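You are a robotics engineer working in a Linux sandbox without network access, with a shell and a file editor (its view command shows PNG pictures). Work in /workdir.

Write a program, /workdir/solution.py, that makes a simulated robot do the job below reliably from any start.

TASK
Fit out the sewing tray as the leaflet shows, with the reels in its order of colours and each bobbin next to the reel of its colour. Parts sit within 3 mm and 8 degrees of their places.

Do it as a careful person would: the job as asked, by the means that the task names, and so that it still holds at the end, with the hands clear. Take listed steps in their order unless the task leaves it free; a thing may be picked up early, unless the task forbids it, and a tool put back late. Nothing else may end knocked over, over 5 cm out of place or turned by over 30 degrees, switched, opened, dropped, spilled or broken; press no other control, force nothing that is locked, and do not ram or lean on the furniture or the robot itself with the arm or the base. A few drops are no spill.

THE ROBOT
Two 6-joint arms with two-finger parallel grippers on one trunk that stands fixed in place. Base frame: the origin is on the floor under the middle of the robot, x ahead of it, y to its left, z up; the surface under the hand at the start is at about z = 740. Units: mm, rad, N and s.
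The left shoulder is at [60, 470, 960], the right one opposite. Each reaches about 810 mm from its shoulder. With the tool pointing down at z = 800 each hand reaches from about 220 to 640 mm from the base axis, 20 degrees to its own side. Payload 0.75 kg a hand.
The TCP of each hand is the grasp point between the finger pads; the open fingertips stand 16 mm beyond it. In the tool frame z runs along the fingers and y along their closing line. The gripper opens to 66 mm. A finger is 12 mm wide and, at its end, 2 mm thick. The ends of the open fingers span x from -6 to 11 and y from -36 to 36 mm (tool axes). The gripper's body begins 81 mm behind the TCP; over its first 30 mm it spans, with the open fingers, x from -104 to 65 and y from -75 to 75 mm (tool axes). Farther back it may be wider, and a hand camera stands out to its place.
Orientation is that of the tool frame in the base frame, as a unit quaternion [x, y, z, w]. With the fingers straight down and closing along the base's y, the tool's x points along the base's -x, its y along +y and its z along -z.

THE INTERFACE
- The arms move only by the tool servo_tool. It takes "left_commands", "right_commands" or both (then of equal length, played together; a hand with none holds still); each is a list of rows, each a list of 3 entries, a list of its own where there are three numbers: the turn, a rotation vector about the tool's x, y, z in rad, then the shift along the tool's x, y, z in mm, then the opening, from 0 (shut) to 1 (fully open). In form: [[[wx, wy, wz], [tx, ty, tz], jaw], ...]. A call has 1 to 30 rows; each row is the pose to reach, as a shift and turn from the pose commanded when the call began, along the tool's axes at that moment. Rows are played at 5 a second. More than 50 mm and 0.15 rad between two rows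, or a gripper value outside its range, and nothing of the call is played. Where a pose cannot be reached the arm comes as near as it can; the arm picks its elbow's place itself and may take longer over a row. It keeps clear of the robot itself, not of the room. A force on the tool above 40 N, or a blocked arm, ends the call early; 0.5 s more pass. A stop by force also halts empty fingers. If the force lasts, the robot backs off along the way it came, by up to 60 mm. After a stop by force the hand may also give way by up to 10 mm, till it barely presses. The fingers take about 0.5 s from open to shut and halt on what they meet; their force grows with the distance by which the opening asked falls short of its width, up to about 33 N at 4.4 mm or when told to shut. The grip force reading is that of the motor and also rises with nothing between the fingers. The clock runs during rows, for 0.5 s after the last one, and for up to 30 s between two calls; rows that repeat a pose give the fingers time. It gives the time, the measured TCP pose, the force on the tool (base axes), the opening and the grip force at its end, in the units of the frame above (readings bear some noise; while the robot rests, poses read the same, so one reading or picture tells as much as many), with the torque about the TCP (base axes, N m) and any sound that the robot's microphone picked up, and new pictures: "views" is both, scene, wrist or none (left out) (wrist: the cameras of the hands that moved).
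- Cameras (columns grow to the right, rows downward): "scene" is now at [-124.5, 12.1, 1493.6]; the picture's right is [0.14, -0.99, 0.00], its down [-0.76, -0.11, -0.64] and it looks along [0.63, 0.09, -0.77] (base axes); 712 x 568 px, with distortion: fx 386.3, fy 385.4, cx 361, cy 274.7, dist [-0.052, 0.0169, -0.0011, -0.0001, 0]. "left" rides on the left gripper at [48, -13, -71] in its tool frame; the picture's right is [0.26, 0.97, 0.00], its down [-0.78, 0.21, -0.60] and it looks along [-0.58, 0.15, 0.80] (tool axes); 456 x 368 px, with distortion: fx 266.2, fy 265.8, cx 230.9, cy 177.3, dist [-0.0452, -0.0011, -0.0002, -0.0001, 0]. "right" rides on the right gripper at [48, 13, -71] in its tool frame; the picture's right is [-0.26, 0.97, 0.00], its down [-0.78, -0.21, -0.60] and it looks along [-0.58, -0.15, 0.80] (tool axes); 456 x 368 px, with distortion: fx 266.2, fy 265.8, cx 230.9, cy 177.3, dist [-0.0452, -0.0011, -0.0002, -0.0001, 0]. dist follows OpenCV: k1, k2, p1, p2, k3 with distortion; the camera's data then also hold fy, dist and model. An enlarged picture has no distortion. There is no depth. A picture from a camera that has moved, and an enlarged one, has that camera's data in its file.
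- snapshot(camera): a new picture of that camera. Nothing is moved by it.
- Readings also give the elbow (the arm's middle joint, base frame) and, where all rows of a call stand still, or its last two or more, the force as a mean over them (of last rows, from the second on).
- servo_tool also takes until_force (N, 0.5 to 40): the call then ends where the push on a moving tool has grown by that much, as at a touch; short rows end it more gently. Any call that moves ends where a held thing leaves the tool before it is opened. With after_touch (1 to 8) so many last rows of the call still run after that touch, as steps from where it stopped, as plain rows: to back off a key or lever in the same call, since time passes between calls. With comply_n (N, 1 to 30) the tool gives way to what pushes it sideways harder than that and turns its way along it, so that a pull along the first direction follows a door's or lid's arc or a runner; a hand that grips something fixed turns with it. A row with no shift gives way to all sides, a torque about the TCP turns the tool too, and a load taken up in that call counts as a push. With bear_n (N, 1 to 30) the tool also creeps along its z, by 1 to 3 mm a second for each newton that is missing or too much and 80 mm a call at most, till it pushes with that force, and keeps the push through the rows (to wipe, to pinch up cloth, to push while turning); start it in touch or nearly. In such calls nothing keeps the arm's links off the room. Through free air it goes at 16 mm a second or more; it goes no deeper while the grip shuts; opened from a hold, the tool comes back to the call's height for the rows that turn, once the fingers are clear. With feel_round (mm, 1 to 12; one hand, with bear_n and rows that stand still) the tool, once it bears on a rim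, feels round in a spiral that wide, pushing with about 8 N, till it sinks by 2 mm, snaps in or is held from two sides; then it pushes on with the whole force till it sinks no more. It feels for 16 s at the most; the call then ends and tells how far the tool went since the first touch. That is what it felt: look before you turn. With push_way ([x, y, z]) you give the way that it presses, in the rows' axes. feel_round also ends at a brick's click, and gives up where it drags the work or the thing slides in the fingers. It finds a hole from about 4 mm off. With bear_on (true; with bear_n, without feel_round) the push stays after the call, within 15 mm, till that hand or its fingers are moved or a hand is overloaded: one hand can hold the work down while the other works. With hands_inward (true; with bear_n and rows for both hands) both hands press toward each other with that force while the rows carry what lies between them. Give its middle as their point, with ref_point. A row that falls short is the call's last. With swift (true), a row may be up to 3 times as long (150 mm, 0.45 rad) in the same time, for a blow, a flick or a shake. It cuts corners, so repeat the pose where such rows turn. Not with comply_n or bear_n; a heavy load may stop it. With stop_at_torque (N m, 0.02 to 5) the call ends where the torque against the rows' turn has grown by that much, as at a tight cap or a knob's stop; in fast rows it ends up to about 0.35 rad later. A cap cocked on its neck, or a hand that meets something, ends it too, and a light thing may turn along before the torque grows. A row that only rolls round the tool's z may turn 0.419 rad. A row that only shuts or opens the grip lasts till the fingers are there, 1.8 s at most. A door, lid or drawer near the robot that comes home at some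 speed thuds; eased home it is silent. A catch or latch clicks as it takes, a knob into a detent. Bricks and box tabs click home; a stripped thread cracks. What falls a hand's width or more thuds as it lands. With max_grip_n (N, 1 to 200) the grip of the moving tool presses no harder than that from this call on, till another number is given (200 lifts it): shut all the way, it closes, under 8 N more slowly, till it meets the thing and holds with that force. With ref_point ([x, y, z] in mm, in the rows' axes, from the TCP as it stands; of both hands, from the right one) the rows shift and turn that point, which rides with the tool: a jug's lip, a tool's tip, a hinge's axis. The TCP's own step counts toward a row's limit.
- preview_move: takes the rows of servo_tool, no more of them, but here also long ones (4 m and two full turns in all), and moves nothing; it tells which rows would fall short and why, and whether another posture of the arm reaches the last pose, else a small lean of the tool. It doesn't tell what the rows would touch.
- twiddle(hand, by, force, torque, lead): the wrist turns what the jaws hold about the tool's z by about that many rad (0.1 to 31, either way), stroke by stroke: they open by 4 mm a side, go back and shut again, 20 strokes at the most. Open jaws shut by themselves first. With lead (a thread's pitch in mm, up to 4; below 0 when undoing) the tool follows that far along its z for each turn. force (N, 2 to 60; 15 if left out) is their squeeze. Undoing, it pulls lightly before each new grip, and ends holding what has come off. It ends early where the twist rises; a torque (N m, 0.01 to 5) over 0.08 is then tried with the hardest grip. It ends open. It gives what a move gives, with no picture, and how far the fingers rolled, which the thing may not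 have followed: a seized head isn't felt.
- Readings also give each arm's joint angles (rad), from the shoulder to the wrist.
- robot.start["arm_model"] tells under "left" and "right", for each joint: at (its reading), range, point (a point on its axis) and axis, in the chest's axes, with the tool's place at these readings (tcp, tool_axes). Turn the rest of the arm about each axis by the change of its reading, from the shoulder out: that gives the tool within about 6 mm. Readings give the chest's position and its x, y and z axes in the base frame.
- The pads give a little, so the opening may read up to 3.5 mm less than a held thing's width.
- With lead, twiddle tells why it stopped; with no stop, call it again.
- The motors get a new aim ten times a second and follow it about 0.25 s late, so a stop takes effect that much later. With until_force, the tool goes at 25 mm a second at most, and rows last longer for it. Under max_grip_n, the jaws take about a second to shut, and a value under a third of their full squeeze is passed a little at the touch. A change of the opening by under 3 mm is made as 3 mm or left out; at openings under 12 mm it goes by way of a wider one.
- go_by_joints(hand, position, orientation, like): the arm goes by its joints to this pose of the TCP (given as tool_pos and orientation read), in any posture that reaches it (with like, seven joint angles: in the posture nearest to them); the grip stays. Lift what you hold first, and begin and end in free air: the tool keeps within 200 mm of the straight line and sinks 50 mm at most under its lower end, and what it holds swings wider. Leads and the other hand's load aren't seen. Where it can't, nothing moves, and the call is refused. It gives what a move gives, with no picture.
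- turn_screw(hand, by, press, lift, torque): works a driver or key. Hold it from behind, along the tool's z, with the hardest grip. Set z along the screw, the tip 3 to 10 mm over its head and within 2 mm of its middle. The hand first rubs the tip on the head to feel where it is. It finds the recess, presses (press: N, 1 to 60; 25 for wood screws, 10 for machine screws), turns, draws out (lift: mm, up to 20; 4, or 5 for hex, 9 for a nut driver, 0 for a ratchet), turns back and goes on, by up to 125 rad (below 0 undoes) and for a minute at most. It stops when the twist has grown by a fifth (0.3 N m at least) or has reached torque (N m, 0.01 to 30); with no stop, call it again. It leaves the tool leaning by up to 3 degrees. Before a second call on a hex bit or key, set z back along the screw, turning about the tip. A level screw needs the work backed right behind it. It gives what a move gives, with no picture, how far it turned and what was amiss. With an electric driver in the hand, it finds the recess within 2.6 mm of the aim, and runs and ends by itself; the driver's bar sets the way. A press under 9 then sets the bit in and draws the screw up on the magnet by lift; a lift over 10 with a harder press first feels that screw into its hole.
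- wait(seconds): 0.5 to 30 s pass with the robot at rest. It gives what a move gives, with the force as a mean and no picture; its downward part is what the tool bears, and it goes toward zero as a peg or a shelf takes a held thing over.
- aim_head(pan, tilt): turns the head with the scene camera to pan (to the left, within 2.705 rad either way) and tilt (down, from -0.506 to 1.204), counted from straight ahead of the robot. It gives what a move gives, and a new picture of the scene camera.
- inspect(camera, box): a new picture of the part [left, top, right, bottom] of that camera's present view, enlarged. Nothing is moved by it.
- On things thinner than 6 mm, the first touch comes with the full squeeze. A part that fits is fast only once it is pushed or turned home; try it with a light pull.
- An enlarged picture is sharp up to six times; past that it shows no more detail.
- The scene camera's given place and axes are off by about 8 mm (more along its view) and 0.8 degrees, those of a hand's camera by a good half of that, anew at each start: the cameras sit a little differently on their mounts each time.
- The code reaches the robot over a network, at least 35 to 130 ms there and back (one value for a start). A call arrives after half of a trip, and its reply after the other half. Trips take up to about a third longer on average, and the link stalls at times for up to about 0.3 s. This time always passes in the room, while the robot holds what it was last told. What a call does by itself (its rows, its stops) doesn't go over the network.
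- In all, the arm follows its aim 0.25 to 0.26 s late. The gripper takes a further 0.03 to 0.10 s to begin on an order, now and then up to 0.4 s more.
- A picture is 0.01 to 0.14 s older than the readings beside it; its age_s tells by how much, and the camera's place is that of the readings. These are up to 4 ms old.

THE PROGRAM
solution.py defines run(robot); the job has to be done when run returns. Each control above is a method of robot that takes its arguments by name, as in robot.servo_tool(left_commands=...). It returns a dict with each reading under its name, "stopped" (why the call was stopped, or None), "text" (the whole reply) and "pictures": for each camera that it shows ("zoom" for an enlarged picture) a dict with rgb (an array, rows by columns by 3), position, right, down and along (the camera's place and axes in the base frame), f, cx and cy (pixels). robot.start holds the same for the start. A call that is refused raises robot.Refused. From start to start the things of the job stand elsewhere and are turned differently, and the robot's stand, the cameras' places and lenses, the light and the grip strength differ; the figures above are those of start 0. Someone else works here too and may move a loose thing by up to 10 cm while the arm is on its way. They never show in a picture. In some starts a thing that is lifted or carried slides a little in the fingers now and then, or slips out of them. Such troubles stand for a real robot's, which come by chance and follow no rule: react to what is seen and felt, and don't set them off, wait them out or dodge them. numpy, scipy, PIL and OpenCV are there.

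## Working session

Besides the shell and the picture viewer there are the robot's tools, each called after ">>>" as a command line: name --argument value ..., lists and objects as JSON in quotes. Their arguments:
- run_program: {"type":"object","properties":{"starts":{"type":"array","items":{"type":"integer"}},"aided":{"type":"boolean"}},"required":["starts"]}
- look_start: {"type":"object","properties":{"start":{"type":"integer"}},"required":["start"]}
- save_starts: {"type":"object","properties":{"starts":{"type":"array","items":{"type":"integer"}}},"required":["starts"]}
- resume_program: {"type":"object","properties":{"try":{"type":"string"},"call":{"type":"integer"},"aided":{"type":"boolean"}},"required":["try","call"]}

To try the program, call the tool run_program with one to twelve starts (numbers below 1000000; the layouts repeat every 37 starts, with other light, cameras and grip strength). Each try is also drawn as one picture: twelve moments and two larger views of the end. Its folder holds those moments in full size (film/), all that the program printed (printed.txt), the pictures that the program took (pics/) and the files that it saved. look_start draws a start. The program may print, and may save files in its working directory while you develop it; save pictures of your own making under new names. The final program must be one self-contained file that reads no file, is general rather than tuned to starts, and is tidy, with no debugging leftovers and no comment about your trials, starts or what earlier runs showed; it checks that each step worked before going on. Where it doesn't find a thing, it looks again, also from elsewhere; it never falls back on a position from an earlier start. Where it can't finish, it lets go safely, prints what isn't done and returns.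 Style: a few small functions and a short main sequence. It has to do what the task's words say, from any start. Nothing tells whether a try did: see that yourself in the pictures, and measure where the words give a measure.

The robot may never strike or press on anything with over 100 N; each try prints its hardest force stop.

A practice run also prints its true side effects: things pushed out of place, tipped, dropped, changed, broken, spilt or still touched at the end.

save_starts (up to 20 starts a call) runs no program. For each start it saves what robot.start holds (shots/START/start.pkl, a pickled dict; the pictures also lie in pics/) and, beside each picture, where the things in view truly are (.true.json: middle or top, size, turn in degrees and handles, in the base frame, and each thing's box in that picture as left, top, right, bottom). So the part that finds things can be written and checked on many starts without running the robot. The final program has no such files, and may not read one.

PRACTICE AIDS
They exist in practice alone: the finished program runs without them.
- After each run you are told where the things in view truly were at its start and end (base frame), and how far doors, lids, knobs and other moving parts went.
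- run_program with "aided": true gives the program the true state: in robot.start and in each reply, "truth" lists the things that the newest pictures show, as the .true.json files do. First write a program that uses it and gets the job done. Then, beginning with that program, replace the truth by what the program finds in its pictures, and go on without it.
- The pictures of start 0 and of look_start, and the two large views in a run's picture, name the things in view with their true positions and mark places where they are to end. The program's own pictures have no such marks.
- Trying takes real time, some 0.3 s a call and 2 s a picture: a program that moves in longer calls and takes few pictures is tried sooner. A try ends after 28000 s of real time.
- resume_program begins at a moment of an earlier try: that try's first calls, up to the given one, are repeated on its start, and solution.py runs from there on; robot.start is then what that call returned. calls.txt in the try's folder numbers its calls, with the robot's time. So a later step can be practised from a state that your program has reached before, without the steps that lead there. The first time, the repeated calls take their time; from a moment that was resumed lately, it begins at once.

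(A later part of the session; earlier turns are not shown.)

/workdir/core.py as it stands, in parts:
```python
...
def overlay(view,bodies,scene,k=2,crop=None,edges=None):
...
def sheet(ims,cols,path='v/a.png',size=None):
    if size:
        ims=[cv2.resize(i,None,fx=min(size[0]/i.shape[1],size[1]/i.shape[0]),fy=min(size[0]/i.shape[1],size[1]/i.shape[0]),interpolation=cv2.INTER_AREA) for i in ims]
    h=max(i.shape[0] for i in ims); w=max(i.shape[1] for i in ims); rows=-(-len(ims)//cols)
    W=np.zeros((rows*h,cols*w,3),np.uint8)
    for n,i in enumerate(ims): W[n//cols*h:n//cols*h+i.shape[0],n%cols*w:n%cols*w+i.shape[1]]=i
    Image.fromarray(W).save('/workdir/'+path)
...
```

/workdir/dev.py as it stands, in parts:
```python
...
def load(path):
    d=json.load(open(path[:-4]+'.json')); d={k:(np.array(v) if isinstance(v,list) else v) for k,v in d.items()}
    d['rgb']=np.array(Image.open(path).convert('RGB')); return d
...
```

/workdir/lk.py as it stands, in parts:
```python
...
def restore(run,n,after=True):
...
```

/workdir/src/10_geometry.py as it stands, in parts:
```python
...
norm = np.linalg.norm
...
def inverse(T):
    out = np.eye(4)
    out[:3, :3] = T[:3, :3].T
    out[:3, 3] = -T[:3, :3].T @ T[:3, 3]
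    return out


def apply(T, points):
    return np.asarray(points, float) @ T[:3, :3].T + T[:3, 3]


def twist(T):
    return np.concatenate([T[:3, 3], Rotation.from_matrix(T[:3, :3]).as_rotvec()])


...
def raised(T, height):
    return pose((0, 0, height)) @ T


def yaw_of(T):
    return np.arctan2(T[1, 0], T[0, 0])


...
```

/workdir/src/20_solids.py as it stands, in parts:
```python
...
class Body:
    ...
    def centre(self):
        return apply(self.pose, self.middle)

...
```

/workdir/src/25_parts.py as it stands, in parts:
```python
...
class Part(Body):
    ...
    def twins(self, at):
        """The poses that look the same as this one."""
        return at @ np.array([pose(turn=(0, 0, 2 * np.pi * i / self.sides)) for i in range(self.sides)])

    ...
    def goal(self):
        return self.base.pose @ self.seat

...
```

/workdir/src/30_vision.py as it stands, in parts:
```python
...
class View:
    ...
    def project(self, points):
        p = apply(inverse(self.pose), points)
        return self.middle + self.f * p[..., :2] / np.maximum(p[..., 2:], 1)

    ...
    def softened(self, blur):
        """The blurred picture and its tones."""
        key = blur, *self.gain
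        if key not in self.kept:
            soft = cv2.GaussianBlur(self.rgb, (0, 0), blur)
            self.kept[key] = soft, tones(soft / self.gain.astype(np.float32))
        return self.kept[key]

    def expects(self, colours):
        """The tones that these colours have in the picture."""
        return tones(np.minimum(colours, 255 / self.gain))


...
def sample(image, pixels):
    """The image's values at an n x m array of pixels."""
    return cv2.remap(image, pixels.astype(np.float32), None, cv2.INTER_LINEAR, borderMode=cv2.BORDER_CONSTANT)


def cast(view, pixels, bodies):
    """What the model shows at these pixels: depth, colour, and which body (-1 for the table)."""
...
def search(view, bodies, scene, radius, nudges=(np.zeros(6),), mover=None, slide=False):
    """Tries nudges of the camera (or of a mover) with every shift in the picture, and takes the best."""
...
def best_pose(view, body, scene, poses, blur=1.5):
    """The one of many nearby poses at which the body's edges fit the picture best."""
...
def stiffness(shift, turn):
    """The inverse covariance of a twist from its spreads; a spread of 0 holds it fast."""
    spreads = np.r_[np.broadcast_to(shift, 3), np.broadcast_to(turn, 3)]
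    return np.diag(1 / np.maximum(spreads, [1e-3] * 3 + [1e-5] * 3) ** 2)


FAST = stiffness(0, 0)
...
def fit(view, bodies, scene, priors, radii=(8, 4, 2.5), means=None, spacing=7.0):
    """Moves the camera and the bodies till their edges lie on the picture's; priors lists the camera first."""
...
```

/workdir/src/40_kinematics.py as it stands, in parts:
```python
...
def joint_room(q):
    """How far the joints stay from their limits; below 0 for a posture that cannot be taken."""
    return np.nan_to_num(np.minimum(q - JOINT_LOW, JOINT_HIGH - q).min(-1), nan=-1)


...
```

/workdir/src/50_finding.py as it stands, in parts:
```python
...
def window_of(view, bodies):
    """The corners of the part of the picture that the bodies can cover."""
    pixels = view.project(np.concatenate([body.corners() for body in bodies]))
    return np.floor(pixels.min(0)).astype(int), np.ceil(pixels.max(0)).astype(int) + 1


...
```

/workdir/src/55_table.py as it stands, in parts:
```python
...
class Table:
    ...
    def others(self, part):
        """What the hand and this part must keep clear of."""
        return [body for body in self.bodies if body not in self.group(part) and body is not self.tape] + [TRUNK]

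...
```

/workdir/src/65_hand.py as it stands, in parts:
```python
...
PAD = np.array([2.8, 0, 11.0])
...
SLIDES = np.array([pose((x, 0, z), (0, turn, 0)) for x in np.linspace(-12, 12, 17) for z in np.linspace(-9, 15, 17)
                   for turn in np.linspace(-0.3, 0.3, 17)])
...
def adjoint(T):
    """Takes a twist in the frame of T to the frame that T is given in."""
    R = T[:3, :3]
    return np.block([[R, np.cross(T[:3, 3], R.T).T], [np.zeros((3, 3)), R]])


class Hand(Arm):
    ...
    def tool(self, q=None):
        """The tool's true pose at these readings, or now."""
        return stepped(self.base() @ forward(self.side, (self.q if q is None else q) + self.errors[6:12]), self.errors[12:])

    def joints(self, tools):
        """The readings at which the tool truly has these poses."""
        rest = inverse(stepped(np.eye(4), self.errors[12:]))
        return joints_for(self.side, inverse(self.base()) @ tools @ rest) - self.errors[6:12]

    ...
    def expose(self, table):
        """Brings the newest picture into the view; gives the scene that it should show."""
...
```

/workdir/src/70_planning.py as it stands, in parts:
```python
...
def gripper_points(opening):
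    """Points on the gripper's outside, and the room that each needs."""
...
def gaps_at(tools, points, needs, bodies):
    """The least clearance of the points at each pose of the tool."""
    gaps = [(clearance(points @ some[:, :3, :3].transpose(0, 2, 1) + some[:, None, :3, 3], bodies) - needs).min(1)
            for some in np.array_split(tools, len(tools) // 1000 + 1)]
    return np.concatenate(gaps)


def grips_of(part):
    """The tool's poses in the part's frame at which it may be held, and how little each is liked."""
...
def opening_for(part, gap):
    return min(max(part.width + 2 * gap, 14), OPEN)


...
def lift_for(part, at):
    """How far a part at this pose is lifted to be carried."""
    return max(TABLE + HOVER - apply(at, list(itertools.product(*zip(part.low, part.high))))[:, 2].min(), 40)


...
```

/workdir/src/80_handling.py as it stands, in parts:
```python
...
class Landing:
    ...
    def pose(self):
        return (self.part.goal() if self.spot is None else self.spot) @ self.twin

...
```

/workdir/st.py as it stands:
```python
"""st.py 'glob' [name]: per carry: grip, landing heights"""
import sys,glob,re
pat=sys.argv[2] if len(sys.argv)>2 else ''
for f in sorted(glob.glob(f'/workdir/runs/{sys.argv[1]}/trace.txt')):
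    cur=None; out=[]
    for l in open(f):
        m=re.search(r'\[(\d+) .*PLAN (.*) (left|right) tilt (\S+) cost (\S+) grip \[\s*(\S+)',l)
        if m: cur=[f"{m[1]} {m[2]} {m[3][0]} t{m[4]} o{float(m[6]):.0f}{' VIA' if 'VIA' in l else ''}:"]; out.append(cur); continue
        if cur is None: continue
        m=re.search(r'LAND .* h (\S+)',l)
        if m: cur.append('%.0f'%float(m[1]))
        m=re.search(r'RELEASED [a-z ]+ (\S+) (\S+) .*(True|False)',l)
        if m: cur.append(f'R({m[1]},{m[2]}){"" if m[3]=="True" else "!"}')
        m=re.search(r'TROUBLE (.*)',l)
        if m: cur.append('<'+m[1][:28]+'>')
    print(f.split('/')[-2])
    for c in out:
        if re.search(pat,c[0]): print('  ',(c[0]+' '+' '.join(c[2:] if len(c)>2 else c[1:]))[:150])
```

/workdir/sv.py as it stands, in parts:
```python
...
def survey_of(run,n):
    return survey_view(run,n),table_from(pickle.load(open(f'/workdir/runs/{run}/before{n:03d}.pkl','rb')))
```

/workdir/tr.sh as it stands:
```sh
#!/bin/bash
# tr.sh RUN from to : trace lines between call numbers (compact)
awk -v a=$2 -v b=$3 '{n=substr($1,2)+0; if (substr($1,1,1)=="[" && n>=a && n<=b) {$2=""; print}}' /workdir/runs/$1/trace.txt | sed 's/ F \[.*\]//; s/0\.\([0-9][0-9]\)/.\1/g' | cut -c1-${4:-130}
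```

View /workdir/v/a.png

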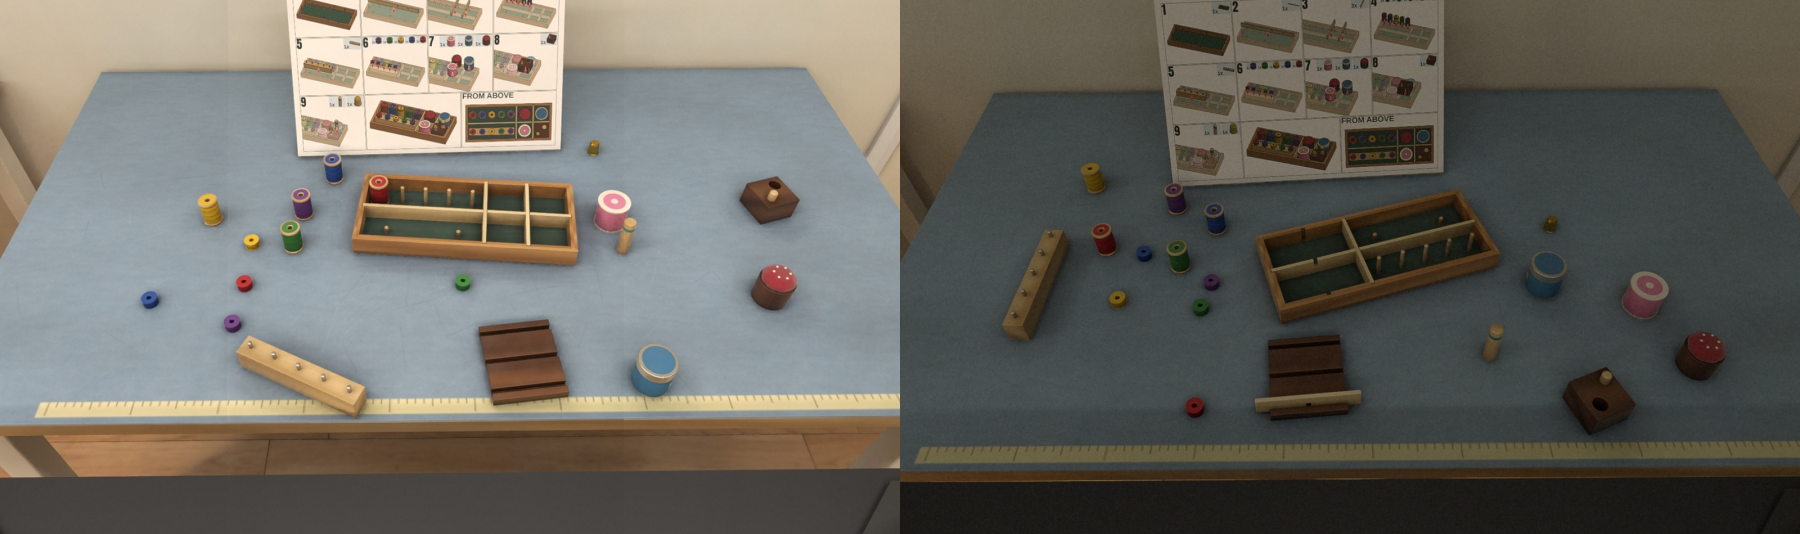

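```bash
cd /workdir && export OMP_NUM_THREADS=1 && cat > t47.py <<'E'
from sv import *
def hands_of(run,n):
    from lk import restore
    H={}
    for k in range(n-1,0,-1):
        try: h,_=restore(run,k)
        except FileNotFoundError: continue
        H.setdefault(h.side,h)
        if len(H)==2: break
    return [H['left'],H['right']]
def diag(H,T,part,at,gap):
    grips,_=grips_of(part); bodies=T.others(part)
    for h in H:
        tools=(part.twins(at)[:,None]@grips).reshape(-1,4,4); q=h.joints(tools); q2=h.joints(raised(tools,lift_for(part,at)))
        room=np.minimum(joint_room(q),joint_room(q2)); ok=room>-0.3
        if not ok.any(): print('  ',h.side,'none'); continue
        gaps=gaps_at(tools[ok],*gripper_points(opening_for(part,gap)),bodies)
        sc=np.minimum(room[ok]*30,gaps); 
        for i in np.argsort(-sc)[:3]:
            t=tools[ok][i]; per={b.name:round(gaps_at(t[None],*gripper_points(opening_for(part,gap)),[b])[0],1) for b in bodies}
            g=np.flatnonzero(ok)[i]%len(grips)
            print('  ',h.side,'room %.2f gap %.1f'%(room[ok][i],gaps[i]),'tilt %.0f'%np.degrees(np.arcsin(-grips[g][2,0])),'off %.0f'%apply(grips[g],PAD)[0],q[ok][i],q2[ok][i],min(per,key=per.get))
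if __name__=='__main__':
  for run,n,names in (('017_start6',56,['blue reel']),('017_start11',40,['short divider','rail']),('017_start11',192,['green bobbin'])):
    _,T=survey_of(run,n); H=hands_of(run,n)
    for name in names:
        p=[p for p in T.parts if p.name==name][-1]
        print(run,name,p.pose[:2,3],'->',p.goal()[:2,3],round(np.degrees(yaw_of(p.goal()))))
        print(' from') ; diag(H,T,p,p.pose,4.5) if 'reel' in name else 0
        print(' to'); diag(H,T,p,p.goal(),2) if 'reel' not in name else 0
E
python3 t47.py; python3 -c "
import pickle
s=pickle.load(open('shots/0/start.pkl','rb'))
for j in s['arm_model']['right']['joints'] if 'joints' in s['arm_model']['right'] else [s['arm_model']['right']]: print(str(j)[:200])"
```

```text
017_start6 blue reel [683.64 151.04] -> [622.82  43.65] -95
 from
   left room 0.13 gap 11.7 tilt 40 off 0 [-0.46  1.08  0.86 -0.1   0.49  0.13] [-0.46  0.95  0.83 -0.08  0.65  0.1 ] purple reel
   left room 0.12 gap 3.7 tilt 45 off 0 [-0.39  1.09  0.9  -0.63  0.49  0.85] [-0.39  0.95  0.89 -0.5   0.61  0.7 ] purple reel
   left room 0.14 gap 3.7 tilt 45 off 0 [-0.53  1.06  0.95  0.48  0.39 -0.64] [-0.53  0.92  0.95  0.36  0.53 -0.51] purple reel
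   right none
 to
017_start11 short divider [289.38  30.36] -> [494.03  23.88] -162
 from
 to
   left room 0.08 gap 5.8 tilt -35 off 32 [-1.04  1.13  0.78  0.65  1.16  1.56] [-1.04  1.01  0.76  0.62  1.27  1.65] tray
   left room 0.08 gap 5.8 tilt -35 off -32 [-1.04  1.13  0.78  0.65  1.16  1.56] [-1.04  1.01  0.76  0.62  1.27  1.65] tray
   left room 0.08 gap 7.2 tilt -30 off -32 [-1.01  1.13  0.75  0.55  1.18  1.64] [-1.01  1.02  0.7   0.53  1.3   1.72] tray
   right room 0.29 gap 9.0 tilt 35 off 32 [ 0.96  0.92  1.19 -0.63  0.64  1.05] [ 0.96  0.79  1.17 -0.53  0.76  0.92] tray
   right room 0.29 gap 9.0 tilt 35 off -32 [ 0.96  0.92  1.19 -0.63  0.64  1.05] [ 0.96  0.79  1.17 -0.53  0.76  0.92] tray
   right room 0.28 gap 9.0 tilt 45 off -19 [ 0.98  0.93  1.26 -1.04  0.55  1.44] [ 0.98  0.79  1.26 -0.86  0.63  1.23] long divider
017_start11 rail [469.9 395.2] -> [ 567.33 -107.59] 108
 from
 to
   left room -0.06 gap 5.8 tilt 50 off 51 [-0.7   1.27  0.58 -0.74  0.63  1.02] [-0.7   1.13  0.6  -0.65  0.72  0.9 ] tray
   left room -0.06 gap 5.8 tilt 50 off -51 [-0.7   1.27  0.58 -0.74  0.63  1.02] [-0.7   1.13  0.6  -0.65  0.72  0.9 ] tray
   left room -0.02 gap -2.4 tilt 55 off -51 [-0.69  1.23  0.71 -0.99  0.54  1.27] [-0.69  1.08  0.75 -0.86  0.61  1.11] tray
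   right room -0.07 gap 6.8 tilt -35 off -51 [0.31 1.28 0.43 0.64 1.46 1.43] [0.31 1.2  0.34 0.63 1.6  1.53] long divider
   right room -0.07 gap 6.8 tilt -35 off 51 [0.31 1.28 0.43 0.64 1.46 1.43] [0.31 1.2  0.34 0.63 1.6  1.53] long divider
   right room -0.08 gap 6.8 tilt -35 off 34 [0.34 1.29 0.42 0.64 1.45 1.46] [0.34 1.21 0.32 0.63 1.59 1.56] long divider
017_start11 green bobbin [561.26 -74.85] -> [561.26 -74.85] 108
 from
 to
   left room 0.01 gap 12.1 tilt 55 off 0 [-0.85  1.2   0.71  0.34  0.29 -0.4 ] [-0.85  1.12  0.73  0.29  0.35 -0.34] yellow bobbin
   left room -0.00 gap 13.6 tilt 55 off 0 [-0.77  1.21  0.68 -0.54  0.34  0.64] [-0.77  1.13  0.71 -0.47  0.4   0.56] long divider
   left room -0.02 gap 5.2 tilt 60 off 0 [-0.77  1.19  0.79 -0.96  0.23  1.06] [-0.77  1.1   0.82 -0.8   0.26  0.89] long divider
   right room 0.31 gap 8.2 tilt 55 off 0 [ 0.82  0.9   1.33 -1.38  0.63  1.82] [ 0.82  0.81  1.34 -1.28  0.65  1.7 ] yellow bobbin
   right room 0.31 gap 8.0 tilt 50 off 0 [ 0.81  0.9   1.28 -1.16  0.62  1.61] [ 0.81  0.81  1.29 -1.07  0.65  1.49] yellow bobbin
   right room 0.31 gap 7.8 tilt 45 off 0 [ 0.79  0.9   1.23 -0.94  0.63  1.38] [ 0.79  0.82  1.23 -0.86  0.68  1.28] yellow bobbin
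{'at': [1.08664, 0.51121, 0.0, 0.82903, 0.0007, 1.81392, 1.08437], 'range': [[-3.05433, 3.05433], [-1.81514, 1.22173], [0.0, 0.0], [0.03491, 3.10669], [-3.05433, 3.05433], [-1.8326, 2.19911], [-3.0543
```

```bash
cd /workdir
grep -l "left the tool" runs/01[1-7]_start*/trace.txt; ./tr.sh 017_start5 655 668 200 | grep -v "look"; python3 - <<'E'
import pickle,numpy as np
for run in ('017_start5','014_start3'):
    L=pickle.load(open(f'/workdir/runs/{run}/calls.pkl','rb'))
    for i,(n,k,r) in enumerate(L):
        if r.get('stopped') and 'left the tool' in r['stopped']:
            for j in range(i-5,i+1):
                n,k,r=L[j]; side='left' if 'left_commands' in k else 'right'
                print(j+1,n,len(k.get(side+'_commands',[])),r['clock'],r[side+'_tool_pos'],r[side+'_width'],r.get('stopped'),r.get('sound'))
            print(r['text'][:300]); print(np.round(k[side+'_commands'][-1][1]))
E
```

```text
runs/014_start3/trace.txt
runs/017_start5/trace.txt
[656  presence .68 pincushion
[657  reach 1 miss 2.2 2.0 0.1 1.4 | 8 3 -7 run-in 0 w 59.2
[658  presence .62 pincushion
[660  reach 2 miss 1.8 0.2 1.7 0.1 | 3 -4 3 run-in 0 w 59.2
[661  presence .65 pincushion
[662  reach 1 miss 1.5 0.7 -1.3 0.9 | 5 0 -2 run-in 0 w 59.2
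[663  presence .66 pincushion
[666  STOPPED servo_tool stopped in row 13 (right hand): the held thing left the tool; the commanded pose is now the measured one | clock: 1297.8 left_tool_pos: [295.5, 558.2, 1056.9] left_orientation
[666  TROUBLE the arm stopped: stopped in row 13 (right hand): the held thing left the tool; the commanded pose is now the measured one
[666  TROUBLE it slipped out of the fingersTraceback (most recent call last):
  File "<stdin>", line 8, in <module>
KeyError: 'clock'
```

```bash
cd /workdir && python3 - <<'E'
import pickle,numpy as np
for run in ('017_start5','014_start3'):
    L=pickle.load(open(f'/workdir/runs/{run}/calls.pkl','rb'))
    for i,(n,k,r) in enumerate(L):
        if r.get('stopped') and 'left the tool' in r['stopped']:
            for j in range(i-5,i+1):
                n,k,r=L[j]; side='left' if 'left_commands' in k else 'right'
                if 'clock' in r: print(j+1,n,len(k.get(side+'_commands',[])),r['clock'],r[side+'_tool_pos'],r[side+'_width'],r.get('stopped'),r.get('sound'))
            print(np.round(k[side+'_commands'][-1][1]))
E
./tr.sh 017_start5 667 700 250 | grep -v -E "look|presence|reach" | head -12; ls runs/017_start5/survey*.jpg runs/014_start3/survey*.jpg | tr '\n' ' '
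```

```text
662 servo_tool 11 1291.4 [593.7, -64.0, 787.0] 59.2 None None
664 servo_tool 3 1293.6 [593.6, -63.8, 786.6] 44.5 None None
666 servo_tool 13 1297.8 [596.4, -64.3, 859.2] 0.0 stopped in row 13 (right hand): the held thing left the tool; the commanded pose is now the measured one None
[-66. -10. -84.]
879 servo_tool 3 1725.8 [642.7, -290.4, 785.3] 52.6 None None
881 servo_tool 14 1729.4 [644.0, -288.8, 864.8] 52.6 None None
883 servo_tool 14 1733.0 [482.8, -178.8, 867.0] 52.6 None None
884 servo_tool 14 1736.6 [322.9, -174.2, 865.5] 0.0 stopped in row 12 (right hand): the held thing left the tool; the commanded pose is now the measured one None
[163. -17. -13.]
[676  survey 247
[676  UPDATE lond:p.25 rair:p.32 shod:p.07 shod:p.27 blob:.91 canc:p.56 ribr:.94 neec:.91 redr:p.52 blur:p.38 yelr:p.48 grer:p.43 purr:p.41 thit:.82 redb:p.73 blub:p.67 yelb:p.76 greb:p.65 purb:p.63
[676  moved pincushion 0.0 0.0 0.0 | 0 0 0 -> 598.5 -71.9 740.0 | -0 0 0
[683  survey 248
[683  UPDATE lond:p.27 rair:p.32 shod:p.07 shod:p.31 blob:.91 pinp:.45 canc:p.56 ribr:.94 neec:.91 redr:p.52 blur:p.37 yelr:p.48 grer:p.42 purr:p.41 thit:.82 redb:p.72 blub:p.67 yelb:p.76 greb:p.65 purb:p.64
[690  survey 249
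[690  UPDATE lond:p.26 rair:p.32 shod:p.07 shod:p.30 blob:.91 pinp:.46 canc:p.56 ribr:.94 neec:.90 redr:p.52 blur:p.38 yelr:p.47 grer:p.42 purr:p.41 thit:.78 redb:p.73 blub:p.67 yelb:p.76 greb:p.65 purb:p.63
[690  PLAN ribbon right tilt -10 cost 0.8 grip [ 0. 0. 35.48] from [ 322.48 -106.07 740. ]
runs/014_start3/survey001.jpg runs/014_start3/survey077.jpg runs/014_start3/survey083.jpg runs/014_start3/survey089.jpg runs/014_start3/survey095.jpg runs/014_start3/survey099.jpg runs/014_start3/survey103.jpg runs/014_start3/survey105.jpg runs/014_start3/survey107.jpg runs/014_start3/survey109.jpg runs/014_start3/survey206.jpg runs/014_start3/survey228.jpg runs/014_start3/survey230.jpg runs/014_start3/survey232.jpg runs/014_start3/survey234.jpg runs/014_start3/survey236.jpg runs/014_start3/survey238.jpg runs/014_start3/survey274.jpg runs/014_start3/survey275.jpg runs/014_start3/survey276.jpg runs/014_start3/survey277.jpg runs/014_start3/survey278.jpg runs/014_start3/survey279.jpg runs/014_start3/survey280.jpg runs/014_start3/survey281.jpg runs/014_start3/survey282.jpg runs/014_start3/survey283.jpg runs/014_start3/survey284.jpg runs/014_start3/survey285.jpg runs/014_start3/survey286.jpg runs/017_start5/survey001.jpg runs/017_start5/survey078.jpg runs/017_start5/survey172.jpg runs/017_start5/survey247.jpg runs/017_start5/survey248.jpg runs/017_start5/survey249.jpg runs/017_start5/survey291.jpg 
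```

```bash
cd /workdir && export OMP_NUM_THREADS=1 && cat > t48.py <<'E'
"""slides offline: cases in which the old rule accepted one"""
from lk import *
import glob,re,collections
def misfit(view,scene,low,high):
    pixels=np.stack(np.meshgrid(*np.linspace(low.clip(0,view.size-1),high.clip(0,view.size-1),70).T),-1).reshape(-1,2)
    return norm(sample(view.softened(0.7)[1],pixels[None])[0]-view.expects(cast(view,pixels,scene)[1]),axis=1).mean()
out=[]
for run in sys.argv[1:]:
    lines=open(f'runs/{run}/trace.txt').read().split('\n'); cases=[]
    for a,b in zip(lines,lines[1:]):
        m=re.search(r'look (\d+)',a)
        if m and re.search(r'held \S+ -?0.0 -?0.0 -?0.0 \| -?0 -?0 -?0',b): cases.append(int(m[1]))
    cnt=collections.Counter()
    for n in cases:
        h,T=restore(run,n)
        if not h.held or cnt[h.held.name]>=4: continue
        view,scene,part,pad=h.view,h.expose(T),h.held,h.tool()@pose(PAD); to_pad=adjoint(inverse(pad)@part.pose)
        def settle(mean,give):
            prior=to_pad.T@stiffness((0.6*give,0.5,0.5*give),(0.008,0.012*give,0.008))@to_pad
            return fit(view,[part],scene,[FAST,prior],(4,2.5),[view.pose,mean],4).support[0]
        s0,firm=settle(view.pose@h.taken,1),part.pose; w0=window_of(view,[part])
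        part.pose=best_pose(view,part,scene,pad@SLIDES@inverse(pad)@part.pose); s1=settle(part.pose,3); slid=part.pose; w1=window_of(view,[part])
        if s0>0.7 or s1<s0+0.12: continue
        cnt[part.name]+=1
        lo,hi=np.minimum(w0[0],w1[0]),np.maximum(w0[1],w1[1]); m1=misfit(view,scene,lo,hi); part.pose=firm; m0=misfit(view,scene,lo,hi)
        t=twist(inverse(pad)@slid@inverse(firm)@pad)
        print(run[4:],n,part.name,'%.2f>%.2f'%(s0,s1),'mis %.3f %+.0f%%'%(m0,100*(m1/m0-1)),'x %.1f z %.1f turn %.0f'%(t[0],t[2],np.degrees(t[4])),flush=True)
E
(python3 t48.py 017_start0 017_start2 017_start4 017_start5 > v/o1.txt &  python3 t48.py 017_start6 017_start7 017_start8 017_start11 > v/o2.txt; wait); cat v/o1.txt v/o2.txt | grep -v pincushion; grep -c pincushion v/o1.txt v/o2.txt
```

```text
start0 27 short divider 0.42>0.72 mis 0.246 -1% x -0.2 z -1.4 turn 7
start0 33 short divider 0.53>0.75 mis 0.294 -1% x -1.5 z -0.5 turn 6
start0 36 short divider 0.48>0.77 mis 0.299 -1% x -1.5 z -0.3 turn 6
start0 39 short divider 0.53>0.74 mis 0.277 -1% x 1.6 z -1.6 turn 4
start0 341 ribbon 0.40>0.59 mis 0.239 +2% x -2.9 z 4.0 turn -2
start0 362 ribbon 0.39>0.58 mis 0.244 +1% x -3.1 z 4.0 turn -2
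start0 372 ribbon 0.40>0.59 mis 0.245 +1% x -3.2 z 4.1 turn -2
start0 375 ribbon 0.58>0.76 mis 0.263 +2% x -1.6 z 2.4 turn -2
start0 501 thimble 0.40>0.57 mis 0.272 +9% x -3.5 z 2.8 turn -17
start2 57 blue reel 0.52>0.69 mis 0.292 +0% x -0.7 z 0.7 turn 4
start2 59 blue reel 0.22>0.44 mis 0.320 +2% x 1.0 z -0.2 turn 4
start2 136 green reel 0.69>0.98 mis 0.264 -3% x 0.1 z -2.2 turn -6
start2 406 ribbon 0.47>0.59 mis 0.223 -0% x -1.3 z 2.1 turn -1
start2 431 thimble 0.45>0.62 mis 0.313 -1% x -0.0 z 1.3 turn -3
start4 447 ribbon 0.43>0.60 mis 0.283 +1% x -2.6 z 3.8 turn -2
start4 459 ribbon 0.44>0.70 mis 0.280 -2% x -2.4 z 3.4 turn -2
start4 477 ribbon 0.45>0.61 mis 0.289 +1% x -2.3 z 3.4 turn -2
start4 488 ribbon 0.49>0.66 mis 0.257 -1% x -1.9 z 2.3 turn -6
start4 520 thimble 0.39>0.52 mis 0.390 -0% x 1.4 z -2.7 turn 2
start5 133 yellow bobbin 0.52>0.69 mis 0.349 +0% x 1.3 z -1.4 turn -4
start5 257 ribbon 0.41>0.59 mis 0.321 -2% x -1.6 z 2.3 turn -1
start6 251 ribbon 0.46>0.61 mis 0.258 +0% x -1.8 z 2.6 turn -2
start6 282 thimble 0.43>0.55 mis 0.388 -0% x 1.3 z -2.1 turn 1
start7 117 blue bobbin 0.61>0.74 mis 0.329 -1% x 0.5 z -0.1 turn -5
start7 324 ribbon 0.43>0.61 mis 0.264 +2% x -2.3 z 3.9 turn -2
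start7 343 ribbon 0.38>0.65 mis 0.227 -1% x -2.3 z 3.8 turn -2
start7 353 ribbon 0.41>0.62 mis 0.227 -1% x -2.2 z 3.5 turn -1
start7 365 ribbon 0.42>0.67 mis 0.286 +0% x -2.8 z 4.6 turn -2
start7 559 thimble 0.47>0.64 mis 0.372 -1% x 0.1 z 1.2 turn -3
start8 349 ribbon 0.43>0.70 mis 0.284 -1% x -2.1 z 3.0 turn -5
start8 360 ribbon 0.42>0.67 mis 0.277 -1% x -2.4 z 3.2 turn -4
start8 371 ribbon 0.44>0.68 mis 0.286 -1% x -2.4 z 3.4 turn -5
start8 382 ribbon 0.42>0.65 mis 0.277 -1% x -1.9 z 2.8 turn -3
start8 613 thimble 0.47>0.67 mis 0.319 +0% x 0.8 z -0.8 turn -3
start11 188 green bobbin 0.63>0.75 mis 0.314 -4% x -2.9 z 7.4 turn 2
start11 325 ribbon 0.47>0.69 mis 0.207 +3% x -2.7 z 4.1 turn -2
start11 395 needle case 0.46>0.60 mis 0.245 -4% x -0.4 z 1.4 turn 1
v/o1.txt:3
v/o2.txt:0
```

```bash
cd /workdir && export OMP_NUM_THREADS=1 && cat > t49.py <<'E'
from lk import *
import re,glob
name=sys.argv[1]; ims=[]; cases=[]
for run in ['017_start%d'%s for s in (0,2,4,5,6,7,8)]:
    L=open(f'runs/{run}/trace.txt').read().split('\n'); i=next(i for i,l in enumerate(L) if 'PLAN '+name in l)
    ns=[int(re.search(r'look (\d+)',l)[1]) for l in L[i:i+40] if ' look ' in l]
    cases+=[(run,ns[1]),(run,ns[2]),(run,ns[6])]
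pickle.dump(cases,open('v/cases.pkl','wb'))
for run,n in cases[:18]:
    h,T=restore(run,n); sc=h.expose(T); p=next(p for p in T.parts if p.name==name); c=h.view.project(p.centre()); k=5
    im=overlay(h.view,[p],sc,k); a=((c-30)*k).clip(0).astype(int); ims.append(im[a[1]:a[1]+60*k,a[0]:a[0]+60*k])
sheet(ims,6,size=(270,270))
E
python3 t49.py thimble; sed -n 1,40p shapefit.py | cut -c1-220
```

```text
from core import *
import core
exec(open('devshapes.py').read(),core.__dict__); from core import *
def embed(solids,points):
    """each point -> (solid index, function of solid)"""
    d=np.abs([s.distance(points) for s in solids]); return d.argmin(0)
def moved(s,s2,p):
    if isinstance(s,Round):
        u=(p[:,2]-s.z0)/(s.z1-s.z0); o=unit(p[:,:2]-s.at)
        return np.c_[s2.at+o*(s2.r0+u*(s2.r1-s2.r0))[:,None],s2.z0+u*(s2.z1-s2.z0)]
    out=p.copy(); best=np.full(len(p),1e9)
    for a,b in s.lines:
        i,j=[norm(s.corners-c,axis=1).argmin() for c in (a,b)]
        t=((p-a)@(b-a)/((b-a)@(b-a))).clip(0,1); d=norm(a+t[:,None]*(b-a)-p,axis=1); k=d<best; best[k]=d[k]
        out[k]=s2.corners[i]+t[k,None]*(s2.corners[j]-s2.corners[i])
    return out
def owner_solid(body,eye,pts,view):
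    step=7.0*max(norm(body.centre()-eye),60)/view.f; le=apply(inverse(body.pose),eye); D={}
    for k,s in enumerate(body.solids):
        for p,t in s.edges(le,step):
            for x in p: D[tuple(x.round(6))]=k
    return np.array([D[tuple(x.round(6))] for x in pts],int)
def shapefit(make,p,free,items,radii=(6,4,3,2.5,2,2),sig=2.0):
    """items: dicts view, body, others, prior, mean, arg"""
    p=dict(p); p0=dict(p)
    for radius in radii:
        H=np.eye(len(free))/sig**2; g=-H@np.array([p[k]-p0[k] for k in free]); sup=[]; cache={}; back=[]
        for it in items:
            v,b=it['view'],it['body']; a=it.get('arg',())
            if a not in cache: cache[a]=(make(p,*a),[make({**p,k:p[k]+0.05},*a) for k in free])
            s0,sk=cache[a]; b.__init__(b.name,s0,b.pose); scene=[b]+it.get('others',[])
            r=fit(v,[b],scene,[it['prior'],FAST],(radius,),means=[it['mean'],b.pose.copy()]); sup.append(r.support[0])
            e=visible_edges(v,[b],scene)
            if len(e.owner)<5: continue
            w,px,n=e.placed(v,[b]); off,cl=edge_offsets(v,e,px,n,radius)
            W=e.weight*cl/(1+(off/(0.4*radius))**2)**2/0.5
            Jc=edge_jacobian(v,e,[b],w,n)[:,:6]; o=owner_solid(b,v.pose[:3,3],e.points,v)
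            Js=np.zeros((len(w),len(free)))
            for j,ss in enumerate(sk):
                q=e.points.copy()
```

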